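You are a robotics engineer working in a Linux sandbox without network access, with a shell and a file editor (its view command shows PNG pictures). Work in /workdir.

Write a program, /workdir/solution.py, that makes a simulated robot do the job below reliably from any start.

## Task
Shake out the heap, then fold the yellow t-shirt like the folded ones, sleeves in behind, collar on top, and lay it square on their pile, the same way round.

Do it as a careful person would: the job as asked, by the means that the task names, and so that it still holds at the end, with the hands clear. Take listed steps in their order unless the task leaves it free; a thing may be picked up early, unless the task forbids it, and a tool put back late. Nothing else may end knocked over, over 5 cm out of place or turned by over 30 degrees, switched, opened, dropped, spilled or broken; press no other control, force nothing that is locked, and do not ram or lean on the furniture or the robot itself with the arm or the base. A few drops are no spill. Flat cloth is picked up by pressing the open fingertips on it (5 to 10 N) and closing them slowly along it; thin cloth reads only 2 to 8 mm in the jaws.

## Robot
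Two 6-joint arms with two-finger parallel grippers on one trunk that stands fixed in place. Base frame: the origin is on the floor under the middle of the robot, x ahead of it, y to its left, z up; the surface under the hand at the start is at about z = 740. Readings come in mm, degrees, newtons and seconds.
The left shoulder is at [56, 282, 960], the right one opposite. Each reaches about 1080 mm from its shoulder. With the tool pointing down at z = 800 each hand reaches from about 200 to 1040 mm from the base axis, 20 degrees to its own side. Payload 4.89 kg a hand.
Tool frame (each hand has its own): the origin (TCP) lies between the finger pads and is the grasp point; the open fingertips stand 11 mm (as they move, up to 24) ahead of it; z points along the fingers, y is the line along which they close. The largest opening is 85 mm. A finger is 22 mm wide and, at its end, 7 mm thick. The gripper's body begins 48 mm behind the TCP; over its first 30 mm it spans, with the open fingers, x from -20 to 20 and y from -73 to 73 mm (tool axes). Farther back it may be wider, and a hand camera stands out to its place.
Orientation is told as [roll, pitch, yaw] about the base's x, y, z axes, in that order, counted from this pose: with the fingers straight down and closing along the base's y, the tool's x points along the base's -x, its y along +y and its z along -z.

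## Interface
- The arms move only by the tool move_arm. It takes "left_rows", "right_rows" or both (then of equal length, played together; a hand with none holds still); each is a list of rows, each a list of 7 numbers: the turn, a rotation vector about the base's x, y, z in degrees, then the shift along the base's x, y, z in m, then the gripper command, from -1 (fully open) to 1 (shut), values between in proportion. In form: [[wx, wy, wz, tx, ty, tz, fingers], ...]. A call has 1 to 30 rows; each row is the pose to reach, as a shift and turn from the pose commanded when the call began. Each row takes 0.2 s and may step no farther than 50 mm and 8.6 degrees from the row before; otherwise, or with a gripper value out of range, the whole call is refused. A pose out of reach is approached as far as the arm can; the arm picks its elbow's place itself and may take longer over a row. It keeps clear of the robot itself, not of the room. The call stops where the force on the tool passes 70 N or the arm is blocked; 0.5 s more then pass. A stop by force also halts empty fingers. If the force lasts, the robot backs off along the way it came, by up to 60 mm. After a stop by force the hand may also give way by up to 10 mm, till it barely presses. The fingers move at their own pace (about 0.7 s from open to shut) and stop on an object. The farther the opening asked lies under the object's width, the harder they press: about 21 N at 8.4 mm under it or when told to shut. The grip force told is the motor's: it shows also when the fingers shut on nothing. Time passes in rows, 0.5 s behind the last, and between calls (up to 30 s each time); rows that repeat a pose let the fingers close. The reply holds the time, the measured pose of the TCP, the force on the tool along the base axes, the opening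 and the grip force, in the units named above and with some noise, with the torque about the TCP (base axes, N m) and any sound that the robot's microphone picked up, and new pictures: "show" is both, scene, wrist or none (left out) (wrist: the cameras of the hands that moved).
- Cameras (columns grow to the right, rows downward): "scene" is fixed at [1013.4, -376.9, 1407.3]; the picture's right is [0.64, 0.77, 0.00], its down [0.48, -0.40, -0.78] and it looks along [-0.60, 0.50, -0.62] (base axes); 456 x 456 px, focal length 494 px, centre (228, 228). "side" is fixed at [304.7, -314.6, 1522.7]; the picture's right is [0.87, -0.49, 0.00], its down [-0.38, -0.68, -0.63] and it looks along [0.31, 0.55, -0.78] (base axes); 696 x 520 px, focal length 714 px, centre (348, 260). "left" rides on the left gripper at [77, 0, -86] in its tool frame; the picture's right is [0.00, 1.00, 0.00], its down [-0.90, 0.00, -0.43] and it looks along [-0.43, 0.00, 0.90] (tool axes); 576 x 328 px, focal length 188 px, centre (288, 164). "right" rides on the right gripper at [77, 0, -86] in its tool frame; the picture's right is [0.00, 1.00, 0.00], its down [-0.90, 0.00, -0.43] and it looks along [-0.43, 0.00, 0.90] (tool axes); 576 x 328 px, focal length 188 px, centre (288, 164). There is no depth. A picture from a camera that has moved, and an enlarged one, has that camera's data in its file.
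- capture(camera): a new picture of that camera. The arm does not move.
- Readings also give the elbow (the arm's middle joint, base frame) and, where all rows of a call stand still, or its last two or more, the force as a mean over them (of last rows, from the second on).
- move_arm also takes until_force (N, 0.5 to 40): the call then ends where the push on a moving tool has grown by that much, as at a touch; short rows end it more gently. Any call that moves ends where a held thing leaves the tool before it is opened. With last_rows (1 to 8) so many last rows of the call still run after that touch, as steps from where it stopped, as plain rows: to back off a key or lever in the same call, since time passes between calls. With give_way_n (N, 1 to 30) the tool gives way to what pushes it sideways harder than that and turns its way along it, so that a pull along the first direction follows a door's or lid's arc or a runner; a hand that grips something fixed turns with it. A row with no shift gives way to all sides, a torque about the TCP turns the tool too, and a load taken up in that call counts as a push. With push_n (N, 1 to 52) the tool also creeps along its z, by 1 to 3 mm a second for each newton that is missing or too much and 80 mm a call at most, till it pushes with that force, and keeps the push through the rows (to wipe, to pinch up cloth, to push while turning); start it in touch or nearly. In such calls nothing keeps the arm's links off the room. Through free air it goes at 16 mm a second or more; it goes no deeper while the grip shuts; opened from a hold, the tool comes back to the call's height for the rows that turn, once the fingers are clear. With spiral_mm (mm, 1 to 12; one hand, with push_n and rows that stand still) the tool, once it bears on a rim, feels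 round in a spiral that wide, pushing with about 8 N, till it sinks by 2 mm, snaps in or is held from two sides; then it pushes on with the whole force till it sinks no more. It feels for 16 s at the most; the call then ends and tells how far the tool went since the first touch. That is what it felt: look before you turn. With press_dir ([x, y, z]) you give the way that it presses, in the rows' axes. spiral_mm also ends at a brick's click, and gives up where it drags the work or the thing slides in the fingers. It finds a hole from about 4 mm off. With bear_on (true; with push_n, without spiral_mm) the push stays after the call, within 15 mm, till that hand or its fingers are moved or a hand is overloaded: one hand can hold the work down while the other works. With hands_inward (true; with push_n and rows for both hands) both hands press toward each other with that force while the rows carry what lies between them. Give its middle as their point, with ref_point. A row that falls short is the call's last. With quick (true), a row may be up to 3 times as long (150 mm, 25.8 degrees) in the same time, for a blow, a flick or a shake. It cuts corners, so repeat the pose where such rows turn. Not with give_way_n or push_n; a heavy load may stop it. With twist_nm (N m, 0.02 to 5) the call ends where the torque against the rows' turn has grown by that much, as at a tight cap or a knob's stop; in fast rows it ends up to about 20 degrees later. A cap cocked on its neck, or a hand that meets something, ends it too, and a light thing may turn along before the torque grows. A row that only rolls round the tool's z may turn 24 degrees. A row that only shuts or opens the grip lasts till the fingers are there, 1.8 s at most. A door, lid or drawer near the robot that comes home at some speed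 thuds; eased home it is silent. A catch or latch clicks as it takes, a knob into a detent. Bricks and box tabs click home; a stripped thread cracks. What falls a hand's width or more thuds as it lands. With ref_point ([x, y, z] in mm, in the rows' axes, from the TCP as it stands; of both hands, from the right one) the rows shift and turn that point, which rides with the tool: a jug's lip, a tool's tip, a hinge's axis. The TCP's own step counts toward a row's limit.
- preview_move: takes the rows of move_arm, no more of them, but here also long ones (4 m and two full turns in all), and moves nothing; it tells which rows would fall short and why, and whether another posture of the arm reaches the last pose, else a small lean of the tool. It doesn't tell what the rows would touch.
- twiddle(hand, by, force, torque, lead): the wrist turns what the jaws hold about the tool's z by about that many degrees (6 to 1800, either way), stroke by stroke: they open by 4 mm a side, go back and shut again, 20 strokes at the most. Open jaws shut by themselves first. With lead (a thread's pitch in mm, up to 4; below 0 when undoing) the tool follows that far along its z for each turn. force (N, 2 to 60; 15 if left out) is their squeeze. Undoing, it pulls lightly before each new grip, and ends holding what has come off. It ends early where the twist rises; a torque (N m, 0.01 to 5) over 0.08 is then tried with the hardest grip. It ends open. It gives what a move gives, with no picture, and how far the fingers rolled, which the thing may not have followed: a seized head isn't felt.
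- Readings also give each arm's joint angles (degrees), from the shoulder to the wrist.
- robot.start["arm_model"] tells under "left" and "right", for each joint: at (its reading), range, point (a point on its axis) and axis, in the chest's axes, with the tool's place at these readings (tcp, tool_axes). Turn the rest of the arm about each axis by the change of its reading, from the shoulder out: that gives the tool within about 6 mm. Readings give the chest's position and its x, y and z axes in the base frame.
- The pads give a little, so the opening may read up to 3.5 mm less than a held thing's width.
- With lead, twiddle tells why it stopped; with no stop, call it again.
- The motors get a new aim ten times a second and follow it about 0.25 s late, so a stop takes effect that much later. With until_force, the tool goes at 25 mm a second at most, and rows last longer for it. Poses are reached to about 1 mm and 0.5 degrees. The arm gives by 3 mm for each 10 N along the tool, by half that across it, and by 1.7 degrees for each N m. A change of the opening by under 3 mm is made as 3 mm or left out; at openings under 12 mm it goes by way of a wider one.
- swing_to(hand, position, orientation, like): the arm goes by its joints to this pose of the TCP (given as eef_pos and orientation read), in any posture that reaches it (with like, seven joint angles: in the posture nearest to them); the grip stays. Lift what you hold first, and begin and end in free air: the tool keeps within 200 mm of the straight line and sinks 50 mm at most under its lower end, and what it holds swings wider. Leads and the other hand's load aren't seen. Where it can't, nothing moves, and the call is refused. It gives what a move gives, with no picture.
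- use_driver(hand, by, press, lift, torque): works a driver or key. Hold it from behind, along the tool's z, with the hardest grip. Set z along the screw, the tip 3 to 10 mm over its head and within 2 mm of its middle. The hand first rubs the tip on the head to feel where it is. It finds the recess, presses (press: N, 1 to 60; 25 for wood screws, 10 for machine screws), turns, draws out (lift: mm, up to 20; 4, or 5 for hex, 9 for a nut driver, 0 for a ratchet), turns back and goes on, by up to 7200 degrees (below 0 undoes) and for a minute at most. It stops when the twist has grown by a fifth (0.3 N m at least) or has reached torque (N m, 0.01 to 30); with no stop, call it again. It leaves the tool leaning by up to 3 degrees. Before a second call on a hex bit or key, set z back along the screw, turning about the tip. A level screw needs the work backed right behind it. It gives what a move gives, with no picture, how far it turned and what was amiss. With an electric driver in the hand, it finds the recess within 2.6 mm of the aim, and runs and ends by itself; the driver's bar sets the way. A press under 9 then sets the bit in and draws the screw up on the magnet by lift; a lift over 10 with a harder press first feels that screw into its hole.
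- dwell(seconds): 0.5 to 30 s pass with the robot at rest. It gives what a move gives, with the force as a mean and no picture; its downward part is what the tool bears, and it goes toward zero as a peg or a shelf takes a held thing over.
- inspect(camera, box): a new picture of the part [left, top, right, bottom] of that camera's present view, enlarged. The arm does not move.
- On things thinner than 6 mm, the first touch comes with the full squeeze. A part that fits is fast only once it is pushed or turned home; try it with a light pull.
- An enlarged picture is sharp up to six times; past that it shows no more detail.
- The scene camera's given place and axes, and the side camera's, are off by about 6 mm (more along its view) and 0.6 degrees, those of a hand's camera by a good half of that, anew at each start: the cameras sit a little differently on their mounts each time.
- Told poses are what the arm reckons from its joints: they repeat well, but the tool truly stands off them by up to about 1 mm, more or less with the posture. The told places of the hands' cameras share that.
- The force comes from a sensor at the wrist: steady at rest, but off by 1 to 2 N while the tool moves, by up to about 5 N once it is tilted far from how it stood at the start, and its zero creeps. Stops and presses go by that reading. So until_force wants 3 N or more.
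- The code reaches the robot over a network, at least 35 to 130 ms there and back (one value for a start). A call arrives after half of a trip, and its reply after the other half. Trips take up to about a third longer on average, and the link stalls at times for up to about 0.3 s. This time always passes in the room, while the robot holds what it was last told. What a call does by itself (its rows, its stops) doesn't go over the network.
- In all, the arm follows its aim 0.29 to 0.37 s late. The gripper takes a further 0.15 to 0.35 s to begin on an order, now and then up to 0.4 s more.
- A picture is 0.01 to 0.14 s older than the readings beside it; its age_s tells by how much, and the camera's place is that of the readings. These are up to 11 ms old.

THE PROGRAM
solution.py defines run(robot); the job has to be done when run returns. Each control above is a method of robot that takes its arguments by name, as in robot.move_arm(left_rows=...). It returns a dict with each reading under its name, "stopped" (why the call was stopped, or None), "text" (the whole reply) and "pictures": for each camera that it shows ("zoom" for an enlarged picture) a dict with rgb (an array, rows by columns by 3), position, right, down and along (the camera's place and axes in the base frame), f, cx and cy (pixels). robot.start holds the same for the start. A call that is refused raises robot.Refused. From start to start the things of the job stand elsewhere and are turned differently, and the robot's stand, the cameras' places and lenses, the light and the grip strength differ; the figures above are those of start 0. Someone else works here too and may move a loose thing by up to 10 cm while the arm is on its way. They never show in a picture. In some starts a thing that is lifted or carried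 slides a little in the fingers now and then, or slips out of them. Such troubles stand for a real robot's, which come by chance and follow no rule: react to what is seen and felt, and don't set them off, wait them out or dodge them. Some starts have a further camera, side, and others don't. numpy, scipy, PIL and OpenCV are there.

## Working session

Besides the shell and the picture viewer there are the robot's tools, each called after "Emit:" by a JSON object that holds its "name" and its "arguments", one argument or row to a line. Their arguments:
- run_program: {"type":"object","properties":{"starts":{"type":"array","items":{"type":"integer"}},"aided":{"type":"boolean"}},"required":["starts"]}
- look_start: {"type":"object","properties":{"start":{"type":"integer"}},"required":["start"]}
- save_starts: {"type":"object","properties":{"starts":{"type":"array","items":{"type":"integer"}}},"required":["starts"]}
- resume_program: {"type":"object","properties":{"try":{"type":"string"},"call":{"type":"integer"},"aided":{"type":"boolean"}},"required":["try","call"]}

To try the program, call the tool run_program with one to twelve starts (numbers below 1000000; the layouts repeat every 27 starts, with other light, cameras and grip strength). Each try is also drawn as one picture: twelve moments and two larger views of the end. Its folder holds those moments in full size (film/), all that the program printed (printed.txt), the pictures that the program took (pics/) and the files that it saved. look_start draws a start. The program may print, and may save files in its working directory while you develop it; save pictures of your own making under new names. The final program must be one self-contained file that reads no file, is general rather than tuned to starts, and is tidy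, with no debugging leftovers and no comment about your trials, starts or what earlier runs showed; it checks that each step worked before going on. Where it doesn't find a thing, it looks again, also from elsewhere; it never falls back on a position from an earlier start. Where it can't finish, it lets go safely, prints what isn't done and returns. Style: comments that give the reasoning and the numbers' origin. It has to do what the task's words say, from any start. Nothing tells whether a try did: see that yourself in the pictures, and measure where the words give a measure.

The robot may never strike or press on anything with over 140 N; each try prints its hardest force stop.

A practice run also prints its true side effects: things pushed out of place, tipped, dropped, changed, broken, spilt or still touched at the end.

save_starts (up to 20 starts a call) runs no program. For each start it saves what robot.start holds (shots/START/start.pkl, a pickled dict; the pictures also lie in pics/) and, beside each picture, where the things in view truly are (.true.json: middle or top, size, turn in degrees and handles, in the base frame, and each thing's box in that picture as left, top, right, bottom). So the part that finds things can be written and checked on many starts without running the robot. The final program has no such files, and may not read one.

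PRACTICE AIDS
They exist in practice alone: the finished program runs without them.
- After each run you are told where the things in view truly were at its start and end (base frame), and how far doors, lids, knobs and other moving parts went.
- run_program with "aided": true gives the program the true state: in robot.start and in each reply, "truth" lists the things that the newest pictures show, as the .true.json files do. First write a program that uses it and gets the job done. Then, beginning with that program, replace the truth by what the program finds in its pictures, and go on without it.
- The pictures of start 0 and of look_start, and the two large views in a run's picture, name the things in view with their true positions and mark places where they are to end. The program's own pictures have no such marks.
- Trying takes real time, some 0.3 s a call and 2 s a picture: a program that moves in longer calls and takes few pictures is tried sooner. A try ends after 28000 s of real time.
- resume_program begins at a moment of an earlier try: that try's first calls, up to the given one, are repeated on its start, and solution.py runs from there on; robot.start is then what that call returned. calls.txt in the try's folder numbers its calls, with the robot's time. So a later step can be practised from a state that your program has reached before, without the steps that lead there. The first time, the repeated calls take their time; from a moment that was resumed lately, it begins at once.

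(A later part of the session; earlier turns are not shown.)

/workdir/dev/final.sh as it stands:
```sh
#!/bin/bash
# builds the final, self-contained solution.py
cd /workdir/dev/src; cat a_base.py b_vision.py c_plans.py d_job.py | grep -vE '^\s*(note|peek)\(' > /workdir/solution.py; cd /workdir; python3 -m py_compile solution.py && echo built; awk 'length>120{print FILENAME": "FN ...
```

```bash
cd /workdir; cat dev/src/d_job.py
```

```text
# ---------------------------------------------------------------- the job

PARK = Pose(np.array([430., 330., 950.]), down(0), OPEN)    # the left hand, out of the right camera's way
SURVEY = [(680., -200.), (380., -300.), (500., 150.), (650., -600.)]    # these views cover all within reach
MIDDLE = 225.       # from the open shirt's hem to its middle
ASKEW = 6.5         # a shirt's edge lies 1 to 5 off the outline on average, one with a part folded under far more
NEAT = 25.          # a neat shirt is this near to the pile's size and edges,
STICKING_OUT = 15.  # and nothing sticks out of it by more than this
TRIES = 3


class Job:
    def __init__(self, robot):
        self.robot = robot
        self.arms = Arms(robot)
        self.mount = np.zeros(6)
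        self.table = TABLE_TOLD
        self.shirt = None                   # where the shirt's middle is expected
        self.last_seen = None               # its edge in the latest look, and the height of that edge
        self.pile = None                    # where the pile is expected
        self.home = None                    # where it lay before it was pushed
        self.pile_top = TABLE_TOLD + 42.    # two shirts, until a touch tells
        self.beneath = None                 # how the pile lies under the shirt, once that hides it
        self.way_out = None                 # the plan by which the cloth in the fingers left the table

    # ------------------------------------------------------------ looking

    def picture(self):
        return remounted(self.robot.capture(camera='right')['pictures']['right'], self.mount)

    def look(self, spot, yaw, height):
        """Pictures the spot with the right hand's camera from this far above the table."""
        # The camera trails 77 behind the TCP and 97 above the open fingertips. The view clear of the
        # fingers runs from 0.29 heights behind it to 0.65 ahead.
        tip = Frame(spot, yaw)(0, 77 - 0.17 * height, self.table + height - 97)
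        goal = within_reach('right', Pose(tip, down(yaw), OPEN))
        self.arms.travel({'left': PARK, 'right': goal}, self.table + 120)
        return self.picture()

    def sightings(self, score, z, areas, guess, aside, height):
        """Yields patches of a colour and size, each from as low a look as shows all of it.

        It looks at the guess first, if there is one, with the camera turned aside by so much, and then wherever
        a survey from high up shows the colour.
        """
        def fitting(picture):
            return [patch for patch in patches(picture, score(picture), clear_view(picture), z)
                    if (areas[0] if patch.whole else 0) < patch.area < areas[1]
                    and np.linalg.norm(patch.middle) < 1250]

        yaw = 0. if guess is None else wrap(guess.yaw + aside)
        surveyed = (patch.middle for view in SURVEY for patch in fitting(self.look(view, 0., 540))[:3])
        for spot in chain([] if guess is None else [guess.origin[:2]], surveyed):
            patch = None
            for now in range(height, 541, 80):
                found = fitting(self.look(spot, yaw, now))
                patch = min(found, key=lambda patch: np.linalg.norm(patch.middle - spot) / patch.area, default=None)
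                if patch is None or patch.whole:
                    break
                spot = patch.middle
            if patch and patch.area > areas[0]:
                yield patch

    def see_shirt(self, z, height, aside=None):
        """Unless told otherwise the camera looks along the shirt, from the end that is nearer to the robot."""
        if aside is None:
            aside = 0 if self.shirt is None or abs(self.shirt.yaw) < 90 else 180
        for patch in self.sightings(yellowness, z, (15e3, 25e4), self.shirt, aside, height):
            self.last_seen = patch.edge, z
            return patch
        raise Trouble('the yellow t-shirt is nowhere to be seen')

    def see_flat(self, outline):
        """Fits the outline of the open or half-folded shirt."""
        for _ in range(TRIES):
            patch = self.see_shirt(self.table + 2, 540)
            fit = fit_anyhow(patch, outline)
            note('shirt', fit, patch.whole)
            self.shirt = fit.frame.moved(v=MIDDLE)
            if patch.whole:
                break
        return fit

    def see_shape(self, z, aside=None):
        """Measures the shirt once both its sides are folded in."""
        shape = measure_shape(self.see_shirt(z, 380, aside), self.shirt.yaw)
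        note('shape', shape)
        self.shirt = shape.frame.moved(v=shape.length / 2)
        return shape

    def see_strip(self):
        return self.see_shape(self.table + 6, 90)       # so long a thing goes across the picture

    def see_bundle(self):
        return self.see_shape(self.table + 10)

    def see_laid(self):
        return self.see_shape(self.pile_top + 10, -90)

    def see_pile(self):
        if self.beneath is not None:
            self.shirt = self.pile
            self.pile = self.see_laid().frame.moved(*self.beneath)
            return
        # The outline is that of the top shirt's rounded edge, 7 below its top.
        for patch in self.sightings(coolness, self.pile_top - 7, (25e3, 5e4), self.pile, -90, 380):
            fit = fit_anyhow(patch, FOLDED)
            note('pile', fit)
            if fit.share > 0.8:
                self.pile = fit.frame
                return
        raise Trouble('the pile of folded shirts is nowhere to be seen')

    def glimpse_pile(self):
        """Finds the pile past the shirt that hangs over it, which hides a third of it. Tells whether it could."""
        picture = self.picture()
        for patch in patches(picture, coolness(picture), clear_view(picture), self.pile_top - 7):
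            fit = fit_outline(patch.edge, FOLDED, [self.pile])
            note('glimpse', fit)
            if min(fit.share, fit.cover) > 0.5:
                self.pile = fit.frame
                return True
        return False

    def check_unmoved(self):
        """From just above the shirt: is its edge still where it was seen? Someone may have moved it since."""
        edge, z = self.last_seen
        picture = self.picture()
        share = edge_share(picture, yellowness(picture), edge, z)
        note('unmoved', share)
        if share < 0.4:
            raise Miss('the shirt is no longer where it was seen')

    # ------------------------------------------------------------ handling cloth

    def feel(self, spot, yaw, z):
        """Sets the open fingers of the right hand on a thing expected at height z, and returns its height."""
        self.arms.travel({'right': Pose(np.r_[spot[:2], z + 20], down(yaw), OPEN)}, z + 60)
        return self.arms.touch('right', 50)

    def push(self, goal):
        """Slides the pile to the goal. The fingers stand as the pile first did, so that pushes do not turn it on."""
        way = pushing(Frame(self.pile.origin, self.home.yaw), goal, self.table)
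        self.arms.travel({'right': way[0]}, self.table + 110)
        if not self.arms.move({'right': way[1:2]}, step=5, until_force=10):
            self.arms.go({'right': way[:1]}, step=15)
            raise Miss('the fingers met something beside the pile')
        self.pile = Frame(goal, self.pile.yaw)
        self.arms.go({'right': way[2:]}, step=15)

    def holds(self, hands=HANDS, least=1.5):
        return all(self.arms.gap(hand) > least for hand in hands)       # empty jaws read under 1, cloth 2 to 8

    def let_go(self):
        """Lowers what the hands hold till it bears, opens them there, and lifts them off."""
        arms = self.arms
        shut = [hand for hand in HANDS if arms.aim[hand].gap < 10]
        drop = min([arms.aim[hand].tip[2] - self.table - 25 for hand in shut], default=0.)
        if drop > 0:
            arms.move({hand: [arms.shifted(hand, -drop * UP)] for hand in shut}, step=10, until_force=6)
        arms.move({hand: [arms.shifted(hand, 3 * UP, max(arms.aim[hand].gap, 30.))] * 4
                   + [arms.shifted(hand, max(0., self.table + 150 - arms.aim[hand].tip[2]) * UP, OPEN)]
                   for hand in HANDS}, step=15)

    def pinch(self, plan):
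        """Takes up the flat cloth by its edge. One finger stays on it while the other sweeps the edge to it."""
        edge = self.last_seen[0]
        poses = {hand: way[0] for hand, way in plan.items()}
        spots = {}
        for hand, pose in poses.items():
            outward = pose.axes[:, 1] * (pose.axes[:2, 1] @ (pose.tip[:2] - edge.mean(0)))
            frame = Frame(pose.tip, heading(outward))
            # Where the edge lies more than 6 further in than planned, as after a miss, the pinch follows it.
            seen = frame.local(edge)
            depth = seen[np.abs(seen[:, 0]) < 11, 1].max(initial=0.)
            note('depth', depth)
            spots[hand] = frame.moved(v=min(0., depth - PINCH_DEPTH + 6))

        def jaws(gaps, lift):
            return {hand: [Pose(spots[hand](0, gap / 2, pose.tip[2] + lift), pose.axes, gap) for gap in gaps]
                    for hand, pose in poses.items()}

        wide = PINCH_DEPTH + 10
        self.arms.travel({hand: way[0] for hand, way in jaws([wide], 50).items()}, self.table + 70)
        self.check_unmoved()
        self.arms.go(jaws([wide], 3), step=20)
        self.arms.go(jaws([wide] * 3 + list(np.linspace(wide, 0, 8)[1:]) + [0] * 2, 3), push_n=6, press_dir=[0, 0, -1])
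        if not self.holds():
            raise Miss('the fingers did not catch the cloth')
        self.way_out = plan

    def grip_fold(self, plan, inward):
        """Takes the folded shirt by its fold in the same way; inward points from there to its collar."""
        def jaws(gaps, lift=0.):
            return {hand: [Pose(way[0].tip - inward * gap / 2 + lift * UP, way[0].axes, gap) for gap in gaps]
                    for hand, way in plan.items()}

        wide = GRIP_DEPTH + 26
        self.arms.travel({hand: way[0] for hand, way in jaws([wide], 55).items()}, self.table + 70)
        self.check_unmoved()
        self.arms.go(jaws([wide], 15), step=20)
        # The fold is soft enough to be pressed by position: 5 above the table it gives 3 to 7 N.
        self.arms.go(jaws([wide] * 3), step=5)
        self.arms.go(jaws(list(np.linspace(wide, 0, 9)[1:]) + [0] * 3))
        if not self.holds(least=4.):        # with the flaps in them the jaws read 6 to 8, without 2 to 3
            raise Miss('the fingers did not catch all layers of the fold')
        self.way_out = plan

    def take_back(self):
        """After a slip, a hand that still holds goes back the way it came, which draws the cloth flat again."""
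        ways = {}
        for hand, way in self.way_out.items():
            reached = np.argmin([np.linalg.norm(pose.tip - self.arms.aim[hand].tip) for pose in way])
            # An empty one goes along, but above the cloth.
            above = 8. if self.holds([hand]) else 70.
            ways[hand] = [within_reach(hand, Pose(pose.tip + above * UP, pose.axes, 0.)) for pose in way[reached::-1]]
        self.arms.move(ways, step=30)

    def carry(self, plan, step=44., **options):
        """Moves the hands with the cloth in them. A call also stops where that slips out."""
        arrived = self.arms.move(plan, step, **options)
        if not self.holds():
            self.take_back()
            raise Slip('the cloth slipped out of the fingers')
        if not arrived:
            raise Trouble('the arms could not carry the shirt: %s' % (self.arms.reading['stopped'] or 'out of reach'))

    def set_down(self, plan, step=44.):
        """Carries the cloth to the plan's end, opens the fingers, waits for them, and draws them off."""
        self.carry(part(plan, 0, -3), step)
        self.arms.go({hand: [way[-3]] * 4 + way[-2:] for hand, way in plan.items()}, step=14)

    def fold(self, plan, drag):
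        """Makes a fold, after dragging the shirt by the pinched edge to where the arms are long enough."""
        self.pinch(plan)
        if drag.any():
            self.carry({hand: [way[0]._replace(tip=way[0].tip + by + 5 * UP) for by in (0, drag)]
                        for hand, way in plan.items()}, step=25)
            self.shirt = Frame(self.shirt.origin + drag, self.shirt.yaw)
            self.way_out = shifted(plan, drag)
        self.set_down(part(self.way_out, 1))

    # ------------------------------------------------------------ the steps, each followed by its check

    def take_bearings(self):
        """Feels the table's height, and finds the camera's mount from three views of the open shirt."""
        shirt = self.see_flat(SHIRT).frame
        self.table = self.feel(self.shirt.origin, shirt.yaw, self.table + 3) - 3    # through two layers of cloth
        views = []
        for aside, height in ((0, 540), (90, 400), (-90, 400)):
            picture = self.look(self.shirt.origin, wrap(shirt.yaw + aside), height)
            found = patches(picture, yellowness(picture), clear_view(picture), self.table + 2)
            views += [(picture, patch.pixels) for patch in found[:1]]
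        if len(views) == 3:
            mount, error = fit_mount(views, shirt, self.table + 2)
            note('mount', mount, error, self.table)
            if error < 2.5:     # views that agree leave about 1; otherwise the told mount is the better one
                self.mount = mount

    def shake_out(self):
        if self.shirt is None:
            self.take_bearings()
        lift, flick, spread = shaking(self.see_flat(SHIRT).frame, self.table)
        self.pinch(lift)
        self.carry(part(lift, 1))
        self.carry(flick, step=140, quick=True)
        self.set_down(spread, step=35)

    def lies_open(self):
        return self.see_flat(SHIRT).error < ASKEW

    def fold_left(self):
        fit = self.see_flat(SHIRT)
        peek(self, 'flat', self.shirt, 2, 300)
        if fit.error > ASKEW:
            raise Trouble('the shirt does not lie open')
        plan = side_fold(fit.frame, -1, self.table)
        # The left hand has to reach the right cuff next, with 35 to spare for the open jaws and the drag's error.
        far = least_shift([plan, side_fold(fit.frame.moved(u=35), 1, self.table)], -fit.frame.u, 190)
        note('drag', far)
        self.fold(plan, -far * fit.frame.u)

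    def is_half_folded(self):
        return self.see_flat(HALF_FOLDED).error < ASKEW

    def fold_right(self):
        fit = self.see_flat(HALF_FOLDED)
        peek(self, 'half', self.shirt.moved(u=80), 2, 260)
        if fit.error > ASKEW:
            raise Trouble('the shirt does not lie with just its left side folded in')
        # A fold is never quite where it was planned, so only the half that still lies open tells the place.
        edge = self.last_seen[0]
        shirt = fit_outline(edge[fit.frame.local(edge)[:, 0] > -40], SHIRT, [fit.frame]).frame
        self.fold(side_fold(shirt, 1, self.table), np.zeros(3))

    def is_strip(self):
        strip = self.see_strip()
        return strip.length > 400 and max(strip.widths) < PILE_SIZE[0] + NEAT

    def fold_hem(self):
        strip = self.see_strip()
        peek(self, 'sleeves', strip.frame.moved(v=320), 5)
        if strip.length < 400:
            raise Trouble('the shirt does not lie at full length')
        plan = hem_fold(strip, self.table)
        far = least_shift([plan], -strip.frame.v, 100)
        note('hem drag', far)
        self.fold(plan, -far * strip.frame.v)
        self.shirt = self.shirt.moved(v=strip.length / 4)

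    def is_folded(self):
        return roughly_pile_sized(self.see_bundle())

    def bring_near(self):
        """Slides the pile towards the left arm till both hands can lay the shirt on it."""
        self.see_pile()
        if self.home is None:
            self.pile_top = self.feel(self.pile.origin, self.pile.yaw - 90, self.pile_top) - 1      # it gives by 1
            note('pile top', self.pile_top)
            self.see_pile()
            self.home = self.pile
        for _ in range(TRIES):
            plan = laying(PILE_SIZE[1], self.pile, self.pile_top)
            note('near', worst_shortfall(plan))
            if worst_shortfall(plan) < 5:       # of the 14 that the arm's length leaves to spare
                return
            aside = min(wrap(heading(ARM_BASE['left'] - self.pile.origin) - self.pile.yaw), 90.)
            towards = self.pile.moved(yaw=aside).v
            # The pile may turn by a few degrees and trail behind the fingers, which costs up to 30 of reach.
            self.push(self.pile.origin + (least_shift([plan], towards, 300) + 30) * towards)
            self.see_pile()
        raise Trouble('the pile is out of reach')

    def turn_round(self):
        """Turns the folded shirt on the table till its collar points the opposite way to those on the pile.

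        Lifted by its fold and laid down the other way, it then comes to lie as they do, collar on top.
        """
        for _ in range(TRIES):
            bundle = self.see_bundle()
            if not roughly_pile_sized(bundle):
                raise Trouble('the shirt has come unfolded')
            angle = wrap(self.pile.yaw - bundle.frame.yaw - 90) - 90       # a half turn goes clockwise
            plan = lifting(bundle, self.table)
            note('turn', angle, worst_shortfall(plan))
            if abs(angle) < 25 and worst_shortfall(plan) < 5:       # the hands make up for the rest in the air
                return bundle
            # On its way it is drawn to where the right hand reaches its fold, with 30 to spare.
            turned = self.shirt.moved(yaw=angle)
            towards = Frame(turned.origin, heading(ARM_BASE['right'] - turned.origin)).v
            plan = lifting(bundle._replace(frame=turned.moved(v=-bundle.length / 2)), self.table)
            by = least_shift([shifted(plan, -30 * towards)], towards, 200) * towards
            note('by', by)
            # Its weight lies 10 towards the fold. The right hand turns freely to both sides of the heading -45.
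            yaw = -45 - angle / 2
            start = self.shirt(0, -10)
            start[2] = self.feel(start, yaw, self.table + 15)
            way = [Pose(start + done * by, down(yaw + done * angle), OPEN) for done in np.linspace(0, 1, 23)]
            self.arms.go({'right': way}, step=12, push_n=4, press_dir=[0, 0, -1])
            self.arms.go({'right': [self.arms.shifted('right', 50 * UP)]}, step=25)
            self.shirt = Frame(turned.origin + by, turned.yaw)
        raise Trouble('the shirt does not turn round')

    def stack(self):
        self.bring_near()
        bundle = self.turn_round()
        peek(self, 'bundle', self.shirt, 10)
        plan = lifting(bundle, self.table)
        self.grip_fold(plan, bundle.frame.v)
        self.carry(part(plan, 1))
        self.carry(part(laying(bundle.length, self.pile, self.pile_top), 0, 1), step=30)
        # Someone may have moved the pile meanwhile.
        found = self.glimpse_pile()
        peek(self, 'hang', self.pile)
        plan = laying(bundle.length, self.pile, self.pile_top)
        if not found or worst_shortfall(plan) > 12:
            self.set_down(putting_back(bundle, self.table), step=22)
            raise Miss('the pile is no longer where the hands reach it')
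        self.set_down(plan, step=22)
        self.shirt = self.pile

    def lies_on_pile(self):
        laid = self.see_laid()
        peek(self, 'pile', self.pile, self.pile_top + 10 - self.table)
        if np.abs(self.pile.local(self.shirt.origin)).max() > PILE_SIZE[1]:
            return False
        self.beneath = *laid.frame.local(self.pile.origin), self.pile.yaw - laid.frame.yaw
        seen = self.pile.local(self.last_seen[0])
        off = np.abs(np.r_[-seen.min(0), seen.max(0)] - np.tile(PILE_SIZE, 2) / 2).max()
        misfit = np.abs(np.ptp(seen, axis=0) - PILE_SIZE).max()
        askew = abs(wrap(laid.frame.yaw - self.pile.yaw))
        report = ('the shirt lies within %.0f mm of the edges of the pile, %.0f mm of its size and %.0f degrees '
                  'of its direction, and sticks out by %.0f mm' % (off, misfit, askew, laid.bulge))
        if max(off, misfit) > NEAT or askew > 15 or laid.bulge > STICKING_OUT:
            raise Trouble('not neat: ' + report)
        print('Measured:', report)
        return True

    def push_back(self):
        # The fingers push only on its long sides, and what they gain on less than 15 is not worth the touch.
        if abs(Frame(self.pile.origin, self.home.yaw).local(self.home.origin)[0]) > 15:
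            self.push(self.home.origin)

    def pile_is_back(self):
        self.see_pile()
        peek(self, 'home', self.home, self.pile_top + 10 - self.table)
        note('home', self.home.local(self.pile.origin), wrap(self.pile.yaw - self.home.yaw))
        return np.linalg.norm(self.pile.origin - self.home.origin) < 40     # it may lie 50 off; a look errs by 10

    # ------------------------------------------------------------ the whole

    def attempt(self, step, check):
        for _ in range(TRIES):
            try:
                step()
            except (Miss, Slip) as trouble:
                print('Looking again:', trouble)
                self.let_go()
                if isinstance(trouble, Miss):
                    continue
            if check():
                return
        raise Trouble('it did not work in %d tries' % TRIES)

    def work(self, *steps):
        """Takes the steps in their order. Where one fails, it lets go and returns the names of those left."""
        for index, (_, step, check) in enumerate(steps):
            try:
                self.attempt(step, check)
            except (Trouble, self.robot.Refused) as trouble:
                print('Stopped:', trouble)
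                self.let_go()
                return [name for name, _, _ in steps[index:]]
        return []


def roughly_pile_sized(bundle):
    """On the table the fold is fuller and the sides are narrower than they will be on the pile."""
    return np.abs(np.r_[bundle.widths, bundle.length] - PILE_SIZE[[0, 0, 1]]).max() < NEAT + 20


def run(robot):
    job = Job(robot)
    undone = job.work(('shaking the shirt out', job.shake_out, job.lies_open),
                      ('folding its left side in', job.fold_left, job.is_half_folded),
                      ('folding its right side in', job.fold_right, job.is_strip),
                      ('folding its hem up', job.fold_hem, job.is_folded),
                      ('laying it neatly on the pile', job.stack, job.lies_on_pile))
    if job.home is not None:
        undone += job.work(('leaving the pile where it was', job.push_back, job.pile_is_back))
    print('Not done: ' + ', '.join(undone) if undone else 'Done: the shirt lies folded on the pile.')
```

```bash
cd /workdir; cat dev/src/b_vision.py dev/src/c_plans.py
```

```text
# ---------------------------------------------------------------- seeing

def mirrored(half):
    return np.array(half + [(-u, v) for u, v in half[::-1]], float)


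# Outlines as seen from above, right half, measured in pictures. The open shirt counts from the middle of
# its hem: hem corner, armpit, the cuff's two ends, shoulder seam, collar point, back of the neck.
SHIRT = mirrored([(166.5, 0), (166.5, 263), (203, 250), (260, 338), (145, 408), (53, 450), (25, 436)])
# A folded one counts from its middle: corner of the fold, shoulder, collar point, back of the neck.
FOLDED = mirrored([(40, -110), (76, -105), (84, -95), (89, 0), (90, 86), (62, 98), (48, 109), (20, 101)])


def colours(picture):
    rgb = cv2.GaussianBlur(picture['rgb'].astype('f4'), (0, 0), 0.8) + 4.    # the offset calms dark grain
    return rgb[..., 0], rgb[..., 1], rgb[..., 2]


def yellowness(picture):
    """Above zero on the shirt. Ratios of colours keep in light and shade."""
    r, g, b = colours(picture)
    # The shirt scores about 0.43, the pale top and the wooden floor under 0.15; green has less red.
    return np.minimum((g - b) / g - np.abs(r - g) / r - 0.26, (r - g) / r + 0.02)


def coolness(picture):
    """Above zero on the folded shirt that tops the pile: red is its weakest colour, by about 0.3."""
    r, g, b = colours(picture)
    return np.minimum((g - r) / g - 0.16, (g - b) / g - 0.05)


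def on_level(picture, pixels, z):
    """Where the rays through these pixels meet the height z."""
    rays = (np.array(picture['along'])
            + np.outer(pixels[:, 0] - picture['cx'], picture['right']) / picture['f']
            + np.outer(pixels[:, 1] - picture['cy'], picture['down']) / picture['f'])
    eye = np.array(picture['position'])
    return eye[:2] + rays[:, :2] * ((z - eye[2]) / np.minimum(rays[:, 2:], -0.05))


def clear_view(picture, wrist=True):
    """The pixels that show the room. A hand's own fingers come up to 0.14 focal lengths below the centre."""
    clear = np.zeros(picture['rgb'].shape[:2], bool)
    clear[1:-1, 1:-1] = True
    if wrist:
        clear[int(picture['cy'] + 0.14 * picture['f']):] = False
    return clear


# edge and pixels hold the patch's outline, on the table and in the picture, without the parts where the view
# cuts it off; whole tells that there are none.
Patch = namedtuple('Patch', 'middle area edge pixels whole')


def patches(picture, score, clear, z, least=4000.):
    """The patches where score is above zero, as they would lie at height z, the largest first."""
    fine = 3        # outlines are traced at a third of a pixel
    mask = cv2.resize(score, None, fx=fine, fy=fine, interpolation=cv2.INTER_LINEAR) > 0
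    clear = cv2.resize(clear.astype('u1'), None, fx=fine, fy=fine, interpolation=cv2.INTER_NEAREST)
    # Specks go; and as blurred rim pixels fail the colour test, the rest grows by two thirds of a pixel.
    mask = cv2.dilate(cv2.erode(mask.astype('u1'), np.ones((7, 7), 'u1')), np.ones((11, 11), 'u1')) & clear
    inner = cv2.erode(clear, np.ones((7, 7), 'u1'))
    found = []
    for contour in cv2.findContours(mask, cv2.RETR_EXTERNAL, cv2.CHAIN_APPROX_NONE)[0]:
        traced = contour[::2, 0]
        pixels = (traced + 0.5) / fine
        points = on_level(picture, pixels, z)
        moments = cv2.moments(points.astype('f4'))
        if moments['m00'] > least:
            true = inner[traced[:, 1], traced[:, 0]] > 0
            middle = np.array([moments['m10'], moments['m01']]) / moments['m00']
            found.append(Patch(middle, moments['m00'], points[true], pixels[true], bool(true.all())))
    return sorted(found, key=lambda patch: -patch.area)


def along_outline(outline):
    """Points every 2 mm along a polygon, and its normals there."""
    points, normals = [], []
    for start, end in zip(outline, np.roll(outline, -1, 0)):
        length = np.linalg.norm(end - start)
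        parts = np.arange(0, length, 2.) / length
        points.append(start + np.outer(parts, end - start))
        normals.append(np.tile([end[1] - start[1], start[0] - end[0]], (len(parts), 1)) / length)
    return np.concatenate(points), np.concatenate(normals)


# share is the part of the seen edge that lies on the outline, cover the part of the outline that is seen.
Fit = namedtuple('Fit', 'frame share cover error')


def fit_outline(edge, outline, guesses, near=8.):
    """Shifts and turns the outline onto the edge points, from each guess, and returns the best."""
    points, normals = along_outline(outline)
    tree = cKDTree(points)
    some = edge[::max(1, len(edge) // 300)]
    fits = []
    for frame in guesses:
        for scale in np.geomspace(80, 4, 16):       # far points count less and less
            seen = frame.local(some)
            distance, index = tree.query(seen)
            normal = normals[index]
            weight = 1 / (1 + (distance / scale) ** 2)
            slopes = np.c_[normal, (seen[:, 0] * normal[:, 1] - seen[:, 1] * normal[:, 0]) / 100] * weight[:, None]
            gaps = np.sum((seen - points[index]) * normal, 1) * weight
            du, dv, dturn = np.linalg.solve(slopes.T @ slopes + 0.5 * np.eye(3), slopes.T @ gaps)
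            frame = frame.moved(du, dv, np.degrees(dturn / 100))
        seen = frame.local(edge)
        distance = tree.query(seen)[0]
        fits.append(Fit(frame, np.mean(distance < near), np.mean(cKDTree(seen).query(points)[0] < near),
                        np.mean(np.minimum(distance, 2 * near))))
    return min(fits, key=lambda fit: fit.error)


def fit_anyhow(patch, outline):
    """Fits the outline to the patch whichever way round it lies."""
    middle = cv2.moments(outline.astype('f4'))
    back = -middle['m01'] / middle['m00']
    return fit_outline(patch.edge, outline, [Frame(patch.middle, yaw).moved(v=back) for yaw in range(0, 360, 30)])


def remounted(picture, mount):
    """The picture's data for a camera that sits off by mount: a shift and a turn in its own axes."""
    axes = np.array([picture['right'], picture['down'], picture['along']]).T
    right, down_, along = (axes @ Rotation.from_rotvec(mount[3:], degrees=True).as_matrix()).T
    return dict(picture, position=picture['position'] + axes @ mount[:3], right=right, down=down_, along=along)


def fit_mount(views, frame, z):
    """Finds the camera's mount with which all views, pairs of picture and pixels, show one and the same shirt.

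    Returns the mount and the mean distance of the seen edges from the shirt's outline.
    """
    points, normals = along_outline(SHIRT)
    tree = cKDTree(points)
    likely = np.array([4., 4., 6., 0.4, 0.4, 0.4])      # how far off a hand's camera is said to be

    def gaps(x):
        edge = np.concatenate([on_level(remounted(picture, x[3:]), pixels[::2], z) for picture, pixels in views])
        seen = frame.moved(*x[:3]).local(edge)
        index = tree.query(seen)[1]
        return np.sum((seen - points[index]) * normals[index], 1)

    # Neighbouring edge points err together, so each counts as if it were unsure by 6 mm.
    x = least_squares(lambda x: np.r_[gaps(x) / 6., x[3:] / likely], np.zeros(9), loss='soft_l1',
                      x_scale=np.r_[1., 1., 0.2, likely], max_nfev=40).x
    return x[3:], np.abs(gaps(x)).mean()


# The outline of a partly folded shirt, in a frame along its middle line that starts at its straight end.
# widths are those at the straight end and at the collar's; bulge is the most that sticks out of its sides;
# neck is how far the far end dips between the collar's points.
Shape = namedtuple('Shape', 'frame length widths bulge neck')


def straight_side(points):
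    """The line u = a + b v through the points, little swayed by a few that stick out."""
    slopes = np.c_[np.ones(len(points)), points[:, 1]]
    line = np.array([np.median(points[:, 0]), 0.])
    for scale in (20., 10., 5., 3., 3.):
        weight = 1 / (1 + ((points[:, 0] - slopes @ line) / scale) ** 2)
        line = np.linalg.lstsq(slopes * weight[:, None], points[:, 0] * weight, rcond=None)[0]
    return line


def sides(seen, low, high):
    """The leftmost and the rightmost of the edge points seen, in slices of 8 mm from v = low to high."""
    slices = [seen[np.abs(seen[:, 1] - v) < 4] for v in np.arange(low, high, 8.)]
    slices = [points for points in slices if len(points)]
    if len(slices) < 4:
        raise Trouble('the shirt has lost its shape')
    return (np.array([points[points[:, 0].argmin()] for points in slices]),
            np.array([points[points[:, 0].argmax()] for points in slices]))


def measure_along(patch, yaw):
    """Measures a shirt with its sides folded in, taking its collar to point roughly along yaw."""
    frame = Frame(patch.middle, yaw)
    for _ in range(4):
        seen = frame.local(patch.edge)
        # The corners are rounded and the shoulders slope, so the sides are taken between them.
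        left, right = sides(seen, seen[:, 1].min() + 20, seen[:, 1].max() - 35)
        offset, slope = (straight_side(left) + straight_side(right)) / 2
        frame = frame.moved(u=offset, yaw=-np.degrees(np.arctan(slope)))
    seen = frame.local(patch.edge)
    end = seen[(np.abs(seen[:, 0]) < 65) & (seen[:, 1] < 0), 1]
    frame = frame.moved(v=np.median(end) if len(end) else seen[:, 1].min())
    seen = frame.local(patch.edge)
    length = seen[:, 1].max()
    left, right = sides(seen, 20, length - 35)
    half = (straight_side(right) - straight_side(left)) / 2
    bulge = np.max(np.abs(seen[:, 0]) - half[0] - half[1] * seen[:, 1])
    # The collar's points lie 53 to either side of the middle.
    left, middle, right = (seen[np.abs(seen[:, 0] - u) < wide, 1].max(initial=0.)
                           for u, wide in ((-53, 25), (0, 10), (53, 25)))
    return Shape(frame, length, 2 * (half[0] + half[1] * np.array([20, length - 35])), bulge,
                 (left + right) / 2 - middle)


def measure_shape(patch, yaw):
    """The same, however it is turned. Its collar is at the end with the dip, in doubt the one towards yaw."""
    _, size, angle = cv2.minAreaRect(patch.edge.astype('f4'))
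    lengthwise = angle + 90 * (size[1] > size[0])
    return max((measure_along(patch, lengthwise + about) for about in (0, 180)),
               key=lambda shape: shape.neck + 3 * np.cos(np.radians(shape.frame.yaw - yaw)))


def in_picture(picture, points, z):
    """The pixels at which these points, at height z, appear."""
    rays = np.concatenate([points, np.full(points.shape[:-1] + (1,), z)], -1) - picture['position']
    depth = np.maximum(rays @ picture['along'], 1.)
    return np.stack([picture['cx'] + picture['f'] * (rays @ picture['right']) / depth,
                     picture['cy'] + picture['f'] * (rays @ picture['down']) / depth], -1)


def edge_share(picture, score, edge, z):
    """Of those edge points that the picture should show, the part where it shows a border of the colour."""
    pixels = in_picture(picture, edge, z).astype(int)
    clear = clear_view(picture)
    inside = np.all((pixels >= 0) & (pixels < clear.shape[::-1]), 1)
    inside[inside] = clear[pixels[inside, 1], pixels[inside, 0]]
    seen = [patch.edge for patch in patches(picture, score, clear, z, 300.) if len(patch.edge)]
    if not seen or not inside.any():
        return float(not inside.any())
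    return np.mean(cKDTree(np.concatenate(seen)).query(edge[inside])[0] < 12)


# ---------------------------------------------------------------- the hands' ways

# A way's first pose is where the shut fingers take the cloth; where it ends by letting go, its last three
# poses do that.

PILE_SIZE = np.array([189., 229.])      # width and length of a folded shirt on the pile

PINCH_DEPTH = 34.       # how far in from an edge it is pinched; under 24 it may slip beneath the fingers
CORNER = (SHIRT[0, 0] - PINCH_DEPTH, 25.)       # the grip on a corner of the hem
CUFF = (218., 328.)                             # and on a cuff, in line with the shoulder

# Half the width that the sides are folded to. Both lie under half the pile's, since the cloth spreads by some
# 8 a side when it hangs; the hem's half is the narrower so that it hides under the collar's.
FOLD_AT_HEM = 73.
FOLD_AT_COLLAR = 86.
HEM_SHORT = 11.         # the hem stops this far short of the collar points, behind the shoulders
HEM_SHIFT = -3.         # and this far aside, since the side folded last spreads more than the first
HEM_DEPTH = 32.         # the hem is pinched this far in from its edge
HEM_APART = 50.         # and this far to either side: well inside the side folds, so that their flaps are caught
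HEM_LEAN = 5.           # upright hands would meet if under 120 apart, so they lean away from each other
GRIP_APART = 55.        # the folded shirt is held this far to either side of its middle
GRIP_DEPTH = 41.        # and this far in from its fold: the flaps turn 15 inside it, and open if not held
LEAN = 46.              # the left hand's lean then; with more its camera would meet the table

# The open shirt with its left side folded in; the bend adds 6 at the hem.
HALF_FOLDED = np.r_[SHIRT[:9], [(-FOLD_AT_COLLAR, 433), (-FOLD_AT_HEM - 6, 0)]]


def letting_go(pose, away, gap):
    """Opens the jaws just enough to free the cloth, and draws them off over its edge, so that it falls flat."""
    return [Pose(pose.tip + by, pose.axes, gap) for by in (0., away, 1.3 * away + 45 * UP)]


def shaking(shirt, table):
    """Three plans: to lift the shirt by the corners of its hem, to flick it, and to draw it flat again.

    The shoulders keep to the table, since a collar or a sleeve that hangs free may land folded under.
    """
    top = 230.      # the cloth then lifts off up to the armpits
    lift, flick, spread = {}, {}, {}
    for hand, side in zip(HANDS, (-1, 1)):
        def held(rise, u=0., v=0., z=0.):
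            # The hands go forward about as far as they rise, so the cloth is peeled off and not dragged.
            ahead = 1.25 * (np.hypot(rise, 60) - 60)
            return Pose(shirt(side * (CORNER[0] + u), CORNER[1] + ahead + v, table + 3 + rise + z), down(shirt.yaw), 0.)

        lift[hand] = [held(rise) for rise in np.linspace(0, top, 9)]
        # A quick row cuts corners, so each turning point counts twice.
        flick[hand] = ([held(top, v=-50, z=-70)] * 2 + [held(top)] * 2) * 3 + [held(top)] * 2
        # It ends a few mm wider and nearer than it began, which pulls the slack out.
        way = [held(top * (1 - done), 6 * done, -8 * done, 5 * done) for done in np.linspace(0, 1, 9)]
        spread[hand] = way + letting_go(way[-1], 30 * side * shirt.u + 10 * UP, 30.)
    return lift, flick, spread


def turning_over(start, end, axes, rise, roll):
    """Carries a pinched edge from start to end along half an ellipse, while the hand rolls along by roll.

    rise is the height as a part of the half width: at 1 the cloth stays taut.
    """
    span = end - start
    hinge = np.cross(UP, span)
    half = np.linalg.norm(hinge) / 2
    return [Pose(start + span * (1 - np.cos(angle)) / 2 + rise * half * np.sin(angle) * UP,
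                 turn(hinge, roll * angle / np.pi) @ axes, 0.) for angle in np.linspace(0, np.pi, 9 + int(half / 15))]


def side_fold(shirt, side, table):
    """Folds a side over the back, by its hem and its cuff; side is -1 for the left and 1 for the right."""
    # Each grip ends at its mirror image in the fold, less what the pinch and the bend take up (8 and 22).
    # The cuff also goes 10 towards the hem, and by a nearly taut arc: both draw the shoulder in.
    spots = {'right': (CORNER, (2 * FOLD_AT_HEM - CORNER[0] + 8, CORNER[1])),
             'left': (CUFF, (2 * FOLD_AT_COLLAR - CUFF[0] + 22, CUFF[1] - 10))}
    plan = {}
    for hand, (start, end) in spots.items():
        way = turning_over(shirt(side * start[0], start[1], table + 3), shirt(side * end[0], end[1], table + 15),
                           down(shirt.yaw), 0.95, 40.)
        plan[hand] = way + letting_go(way[-1], -30 * side * shirt.u + 18 * UP, 23.)
    return plan


def hem_fold(strip, table):
    """Folds the hem up to the shoulders. The hands stand back to back, since their cameras would meet."""
    frame = strip.frame
    end = strip.length - HEM_SHORT - HEM_DEPTH - 22     # the pinched edge and the hem's curl reach on that far
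    plan = {}
    for hand, side in zip(HANDS, (-1, 1)):
        # A low arc rolls the fold along; a taut one would drag the shirt.
        way = turning_over(frame(HEM_APART * side, HEM_DEPTH, table + 6),
                           frame(HEM_APART * side + HEM_SHIFT, end, table + 25),
                           turn(frame.v, HEM_LEAN * side) @ down(frame.yaw + 90 * side), 0.65, 0.)
        plan[hand] = way + letting_go(way[-1], 30 * frame.v + 2 * UP, 23.)
    return plan


def holding(hand, frame, v, z, tilt=0.):
    """The pose of a hand on the folded shirt's fold; tilt turns the hanging cloth towards lying along v.

    The left hand leans, which lengthens its reach and makes room for the right one's camera. It keeps that
    lean from pinch to release, so that it does not twist the cloth.
    """
    axes = down(frame.yaw - 90)
    if hand == 'right':
        return Pose(frame(GRIP_APART, v, z), turn(frame.u, tilt) @ axes, 0.)
    axes = turn(frame.u, tilt) @ turn(frame.v, -LEAN) @ axes
    return Pose(frame(-GRIP_APART, v, z) - 11 * axes[:, 0], axes, 0.)      # it bears on its fingers' corners


def hanging_length(length):
    return length - GRIP_DEPTH + 20     # the cloth in the fold straightens when it hangs


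def lifting(bundle, table):
    """Lifts the folded shirt by its fold, swinging over its collar so that it is hardly dragged."""
    frame = bundle.frame.moved(yaw=180)
    height = hanging_length(bundle.length) + 75     # clear of the pile
    return {hand: [holding(hand, frame, -GRIP_DEPTH - 120 * (1 - np.cos(angle)), table + 5 + height * np.sin(angle))
                   for angle in np.linspace(0, np.pi / 2, 12)] for hand in HANDS}


def putting_back(bundle, table):
    """Lays the hanging shirt down as it lay before, but 40 nearer, which leaves the hands room to draw off."""
    frame, hang = bundle.frame.moved(v=40, yaw=180), hanging_length(bundle.length)
    spots = [(-hang, hang + 80), (-hang, hang - 18), (-GRIP_DEPTH, 15)]
    ways = {hand: [holding(hand, frame, v, table + z) for v, z in spots] for hand in HANDS}
    return {hand: way + letting_go(way[-1], (GRIP_DEPTH + 8) * frame.v + 7 * UP, 35.) for hand, way in ways.items()}


def laying(length, pile, top):
    """Lands the hanging collar at the pile's far edge, lays the rest down towards the near one, and lets go."""
    hang = hanging_length(length)
    start = PILE_SIZE[1] / 2 + 2        # the collar just passes the edge; on top of the pile it would buckle
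    end = -PILE_SIZE[1] / 2 + GRIP_DEPTH - 12       # the pinched fold springs back by about 12
    # As the hands come down as far as they go back, the cloth is neither dragged nor heaped.
    spots = [(start, hang + 38, 15), (start - 5, hang - 18, 15), (start + 0.35 * (end - start), 0.66 * hang, 15),
             (start + 0.76 * (end - start), 0.31 * hang, 20), (end, 12, 25)]
    plan = {}
    for hand in HANDS:
        way = [holding(hand, pile, v, top + z, tilt) for v, z, tilt in spots]
        # The jaws open a little upward, so that the lower finger does not dig into the pile.
        last = way[-1]._replace(tip=way[-1].tip + 4.4 * turn(pile.u, 25) @ pile.v)
        # Opened less, they drag the shirt; drawn off higher, they do not smooth the pinch's crease out.
        plan[hand] = way + letting_go(last, -(GRIP_DEPTH + 8) * pile.v + 7 * UP, 35.)
    return plan


def pushing(pile, goal, table):
    """The right hand's way to push the pile to the goal, down at its lowest shirt, so that all on it rides along."""
    across, along = pile.local(goal)
    by = across * pile.u + np.clip(along, -0.6 * abs(across), 0.6 * abs(across)) * pile.v   # or the fingers slip
    far = np.linalg.norm(by)
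    ahead = by / far
    # The fingers point 17 degrees to the right. That lengthens the reach for a push to the left, where their
    # sides bear, 11 from their middle; for one to the right it gets their tips in under what overhangs.
    axes = turn(pile.v, -17) @ down(pile.yaw - 90)
    # They straddle the line through the pile's middle, so the pile does not turn.
    touch = pile(0, 0, table + 7) - ahead * (PILE_SIZE[0] / 2 + (2 if across > 0 else 11)) * far / abs(across)
    return [Pose(touch + on * ahead + up * UP, axes, OPEN)
            for on, up in ((-40, 80), (-40, 0), (far, 0), (far - 30, 3), (far - 35, 90))]
```

```bash
cd /workdir; cat dev/src/t17.py dev/src/z_dbg.py dev/b.sh dev/tv.py; ls runs | tail -15
```

```text
import sys
VARS=[dict(w='fold_right',h='left',p=.3),dict(w='fold_left',h='right',p=.3),dict(w='fold_left',h='left',p=.6),dict(w='fold_hem',h='left',p=.35),dict(w='shake_out',h='left',p=.5),dict(w='fold_right',h='right',p=.6)]
ONCE={'n':0}
_c=Job.carry
def _carry(self,plan,step=44.,**o):
    n=len(plan['left']); V=pick_variant()
    if n>4 and not ONCE['n'] and V['w'] in [sys._getframe(k).f_code.co_name for k in (1,2,3)]:
        ONCE['n']=1; log('# FAULT',V); k=max(1,int(n*V['p'])); h=V['h']; a=self.arms
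        _c(self,part(plan,0,k),step,**o)
        a.move({h:[a.shifted(h,0.,30.)]*5+[a.shifted(h,40*UP,30.)]+[a.shifted(h,40*UP,0.)]*5})
        return _c(self,{x:[a.aim[x]] for x in HANDS})
    return _c(self,plan,step,**o)
Job.carry=_carry
_l=Job.let_go
def _let_go(self):
    _l(self)
    if ONCE['n']==1:
        ONCE['n']=2; self.look(self.shirt.origin,0.,540); zoomed_top(self,'after',self.shirt,742,640,300)
Job.let_go=_let_go


# ======================================================== DEBUG
import time as _time
np.set_printoptions(precision=1,suppress=True,linewidth=220)
_T0=_time.time()
_LOG=open('log.txt','w',buffering=1)
_LAST={}
def log(*a): print(*a,file=_LOG)
def fmt(x):
    if isinstance(x,Frame): return f"F({x.origin[0]:.1f},{x.origin[1]:.1f},{x.yaw:.1f})"
    if isinstance(x,tuple): return '('+' '.join(f"{k}={fmt(v)}" for k,v in zip(getattr(x,'_fields',range(9)),x))+')'
    if isinstance(x,(float,np.floating)): return f"{x:.2f}"
    return str(x)
def note(*a): log('#',*map(fmt,a))
def peek(job,tag,frame,thick=None,half=160):
    if thick is not None: zoomed_top(job,tag,frame,job.table+thick,half*2.1,half)
    tell(_LAST['r'],tag,frame)
PEEK_ALL=False
def _picture(self):
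    _LAST['r']=self.robot.capture(camera='right'); return remounted(_LAST['r']['pictures']['right'],self.mount)
Job.picture=_picture

_play0=Arms._play
def _play(self,rows,options):
    ok=_play0(self,rows,options); L=self.reading
    s=f"  [{_time.time()-_T0:4.0f}r {L['time_s']:5.1f}s] n={len(rows)} ok={ok} { {k:v for k,v in options.items() if k!='show'} or ''}"
    for h in rows[0]:
        m=self.measured(h)
        s+=f" | {h[0]} tip {m.tip} miss {np.linalg.norm(m.tip-rows[-1][h].tip):.1f} F {np.array(L[h+'_ft_force'])} g {L[h+'_finger_gap']}/{L[h+'_finger_force']} sf {max(shortfall(h,r[h]) for r in rows):.0f}"
    log(s)
    extra=[l for l in L['text'].split('\n') if not l.startswith(('left_','right_','chest','time_s')) and 'joints allow' not in l and 'force on the tool changed' not in l]
    if extra: log('      >>',extra)
    return ok
Arms._play=_play
def truth(reading,name):
    for t in reading.get('truth',[]):
        if name in t['name']: return t
def true_shirt(reading):
    t=truth(reading,'yellow'); c=np.array(t['own_corners']); o=(c[0]+c[1])/2
    return Frame(o,heading(np.array(t['neck'])-o))
def true_pile(reading,name='green'):
    t=truth(reading,name); return t and Frame(t['centre'],t['yaw']+90)
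def rel(A,B): return 'none' if A is None or B is None else f"{A.local(B.origin)} {wrap(B.yaw-A.yaw):.1f}"
def projp(pic,P):
    d=np.asarray(P,float)-np.array(pic['position']); z=d@np.array(pic['along'])
    return np.array([pic['cx']+pic['f']*(d@np.array(pic['right']))/z, pic['cy']+pic['f']*(d@np.array(pic['down']))/z]),z
def zoom(robot,P,size=380,cams=('scene','side')):
    for c in cams:
        if c not in robot.start['pictures'] and c in ('side',): 
            try: pic=robot.capture(camera=c)['pictures'][c]
            except Exception: continue
        pic=robot.start['pictures'][c] if c in ('scene','side') and c in robot.start['pictures'] else robot.capture(camera=c)['pictures'][c]
        uv,z=projp(pic,P); r=size/2*pic['f']/z; H,W=pic['rgb'].shape[:2]
        r=min(r,H/2-1); x=np.clip(uv[0],r,W-r); y=np.clip(uv[1],r,H-r)
        robot.inspect(camera=c,box=[int(x-r),int(y-r),int(x+r),int(y+r)])
def watch(job,tag,P,frame,size=420,cams=('side',)):
    robot=job.robot
    for c in cams:
        r=robot.capture(camera=c); pic=r['pictures'][c]
        uv,z=projp(pic,P); q=size/2*pic['f']/z; H,W=pic['rgb'].shape[:2]
        q=min(q,H/2-1); x=np.clip(uv[0],q,W-q); y=np.clip(uv[1],q,H-q)
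        z=robot.inspect(camera=c,box=[int(x-q),int(y-q),int(x+q),int(y+q)])['pictures']['zoom'] if c in('side','scene') else pic
        _LAST['n']=_LAST.get('n',0)+1
        cv2.imwrite(f"k{_LAST['n']:02d}_{tag}.png",z['rgb'][:,:,::-1])
    tell(r,tag,frame)
def tell(r,tag,frame):
    t=truth(r,'yellow')
    if t:
        c=np.array(t['own_corners']+[t['neck']]); c=np.c_[frame.local(c),c[:,2]].round().astype(int)
        k=np.array(t['corners']); k=frame.local(k).round().astype(int)
        log('   W',tag,'hem',*c[:2].tolist(),'slv',*c[2:4].tolist(),'neck',c[4].tolist(),'top',t['top_z'],'box',*k.tolist(),'pile',rel(frame,true_pile(r)),'blue',rel(frame,true_pile(r,'blue')))
import os,re
def start_no():
    m=re.search(r'start(\d+)',os.getcwd()); return int(m.group(1)) if m else None
def left_eye(P,hd,dist,pitch=68):
    """pose of the left hand from which its camera sees P, looking along heading hd"""
    F=Frame(P,hd); axes=turn(F.u,pitch)@down(hd)
    ray=turn(F.u,pitch+8)@-UP
    cam=np.asarray(P,float)-dist*ray
    return Pose(cam-77*axes[:,0]+(86+11)*axes[:,2],axes,OPEN)
def watch_left(job,tag,P,frame,size=340):
    r=job.robot.capture(camera='left'); pic=r['pictures']['left']
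    uv,z=projp(pic,P); q=size/2*pic['f']/z; H,W=pic['rgb'].shape[:2]
    q=min(q,H/2-1); x=np.clip(uv[0],q,W-q); y=np.clip(uv[1],q,H-q)
    z=job.robot.inspect(camera='left',box=[int(x-q),int(y-q),int(x+q),int(y+q)])['pictures']['zoom']
    _LAST['n']=_LAST.get('n',0)+1
    cv2.imwrite(f"k{_LAST['n']:02d}_{tag}.png",z['rgb'][::-1,::-1,::-1])
    tell(r,tag,frame)
def topview(job,tag,pic,frame,z,half=160):
    g=np.arange(-half,half,0.5); P=frame.world(np.stack(np.meshgrid(g,-g),-1))
    im=cv2.remap(pic['rgb'][:,:,::-1],in_picture(pic,P,z).astype('f4')-0.5,None,cv2.INTER_CUBIC)
    for m,c in ((0,(255,0,0)),(25,(0,0,255)),(-25,(0,0,255))):
        cv2.rectangle(im,(int(2*(half-94.5-m)),int(2*(half-114.5-m))),(int(2*(half+94.5+m)),int(2*(half+114.5+m))),c,1)
    _LAST['n']=_LAST.get('n',0)+1
    cv2.imwrite(f"k{_LAST['n']:02d}_{tag}.png",im)
def zoomed_top(job,tag,frame,z,size=340,half=160):
    pic=_LAST['r']['pictures']['right']; uv,d=projp(pic,frame(0,0,z)); q=size/2*pic['f']/d*1.15; H,W=pic['rgb'].shape[:2]
    q=min(q,H/2-1); x=np.clip(uv[0],q,W-q); y=np.clip(uv[1],q,H-q)
    zp=job.robot.inspect(camera='right',box=[int(x-q),int(y-q),int(x+q),int(y+q)])['pictures']['zoom']
    topview(job,tag,remounted(zp,job.mount),frame,z,half)

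_run0=run
VARS=[{}]
def run(robot):
    import traceback
    V=pick_variant(); log('# V',V); globals().update({k:v for k,v in V.items() if k.isupper()})
    globals()['HALF_FOLDED']=np.r_[SHIRT[:9], [(-FOLD_AT_COLLAR, 433), (-FOLD_AT_HEM - 6, 0)]]
    try: main(robot)
    except Exception as e:
        log(traceback.format_exc()); print('EXC',repr(e)[:150])
def main(robot): _run0(robot)
def pick_variant(): return VARS[(start_no()//27)%len(VARS)]
#!/bin/bash
cd /workdir/dev/src; cat a_base.py b_vision.py c_plans.py d_job.py z_dbg.py "$@" > /workdir/solution.py; cd /workdir; python3 -m py_compile solution.py && echo built
# tv.py size which cols runs... : top views from the final runs' own pictures. which: comma list of strip,b1,b2,laid,home
import sys,glob,json,re
sys.path.insert(0,'/workdir/dev')
from off1 import *
def top(pic,frame,z,size,half=150,box=True):
    g=np.linspace(-half,half,size); P=frame.world(np.stack(np.meshgrid(g,-g),-1))
    im=cv2.remap(pic['rgb'][:,:,::-1],in_picture(pic,P,z).astype('f4')-0.5,None,cv2.INTER_CUBIC)
    k=size/2/half
    if box:
      for m,c in ((0,(255,0,0)),(25,(0,0,255))):
        cv2.rectangle(im,(int(k*(half-94.5-m)),int(k*(half-114.5-m))),(int(k*(half+94.5+m)),int(k*(half+114.5+m))),c,1)
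    return im
def stages(d):
    fs=sorted(glob.glob(d+'/pics/*_right.png')); out={}; seq=[]
    for f in fs[1:]:
        pic=load(f); 
        if not 1080<pic['position'][2]<1230 or abs(pic['along'][2])<0.85: continue
        ps=[p for p in patches(pic,yellowness(pic),clear_view(pic),750) if p.whole and 25e3<p.area<1e5]
        if ps: seq.append((f,pic,ps[0]))
    strips=[s for s in seq if s[2].area>62e3 and s[1]['position'][2]<1140 and np.max(cv2.minAreaRect(s[2].edge.astype('f4'))[1])>380]
    rest=[s for s in seq if not strips or s[0]>strips[-1][0]]
    low=[s for s in rest if s[1]['position'][2]<1135 and s[2].middle[1]>-150]
    high=[s for s in rest if low and s[0]>low[-1][0]]
    if strips: out['strip']=(strips[-1][1],746)
    if low: out['b1']=(low[0][1],750); out['b2']=(low[-1][1],750)
    if high: out['laid']=(high[0][1],791); out['home']=(high[-1][1],791)
    return out
if __name__=='__main__':
    size=int(sys.argv[1]); which=sys.argv[2].split(','); n=int(sys.argv[3]); ims=[]
    for d in sys.argv[4:]:
        st=stages(d)
        for w in which:
            if w not in st: ims.append(np.zeros((size,size,3),'u1')); continue
            pic,z=st[w]; pa=patches(pic,yellowness(pic),clear_view(pic),z)[0]
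            s=measure_shape(pa,-130 if w=='b2' else 50)
            fr=s.frame.moved(v=s.length/2)
            im=top(pic,fr,z,size,250 if w=='strip' else 150,w!='strip')
            cv2.putText(im,f"{d.split('start')[-1]} {w} {s.length:.0f} {s.widths[0]:.0f}/{s.widths[1]:.0f}",(3,12),0,0.42,(0,0,0),1); ims.append(im)
    while len(ims)%n: ims.append(np.zeros_like(ims[0]))
    cv2.imwrite('/workdir/dev/o.png',np.vstack([np.hstack(ims[i:i+n]) for i in range(0,len(ims),n)]))
062_start180
062_start184
062_start185
063_start165
063_start193
063_start221
063_start249
063_start272
063_start306
064_start167
064_start195
064_start219
064_start250
064_start279
064_start301
```

View /workdir/dev/o.png

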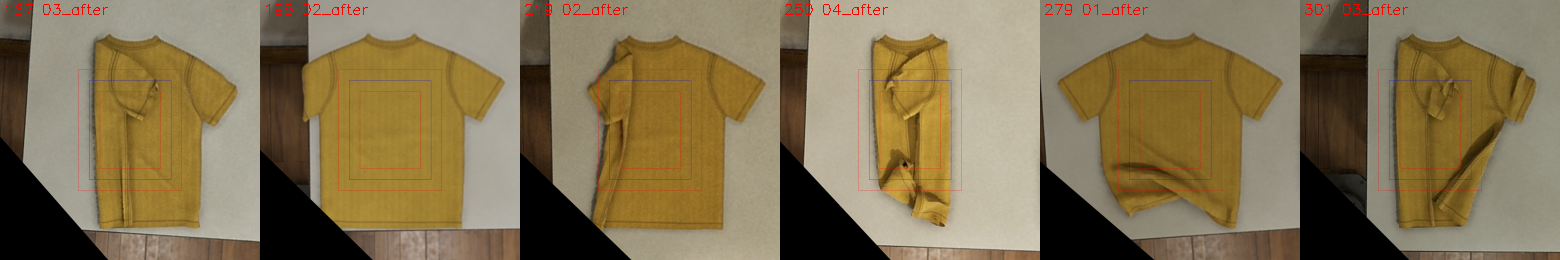

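```bash
cd /workdir; cp -r dev/src dev/src_bak6; dev/final.sh; grep -nE "note\(|peek\(|truth|open\(|imwrite" solution.py; wc -l solution.py; cp solution.py dev/final_065.py; python3 - <<'E'
import ast,re
s=open('/workdir/solution.py').read()
t=ast.parse(s)
names=[n.name for n in ast.walk(t) if isinstance(n,(ast.FunctionDef,ast.ClassDef))]+[x.id for n in t.body if isinstance(n,ast.Assign) for x in n.targets if isinstance(x,ast.Name)]
print([n for n in names if len(re.findall(r'\b'+n+r'\b',s))<2])
E
```

```text
built
877:    def lies_open(self):
1045 solution.py
['run', '__call__', 'world']
```

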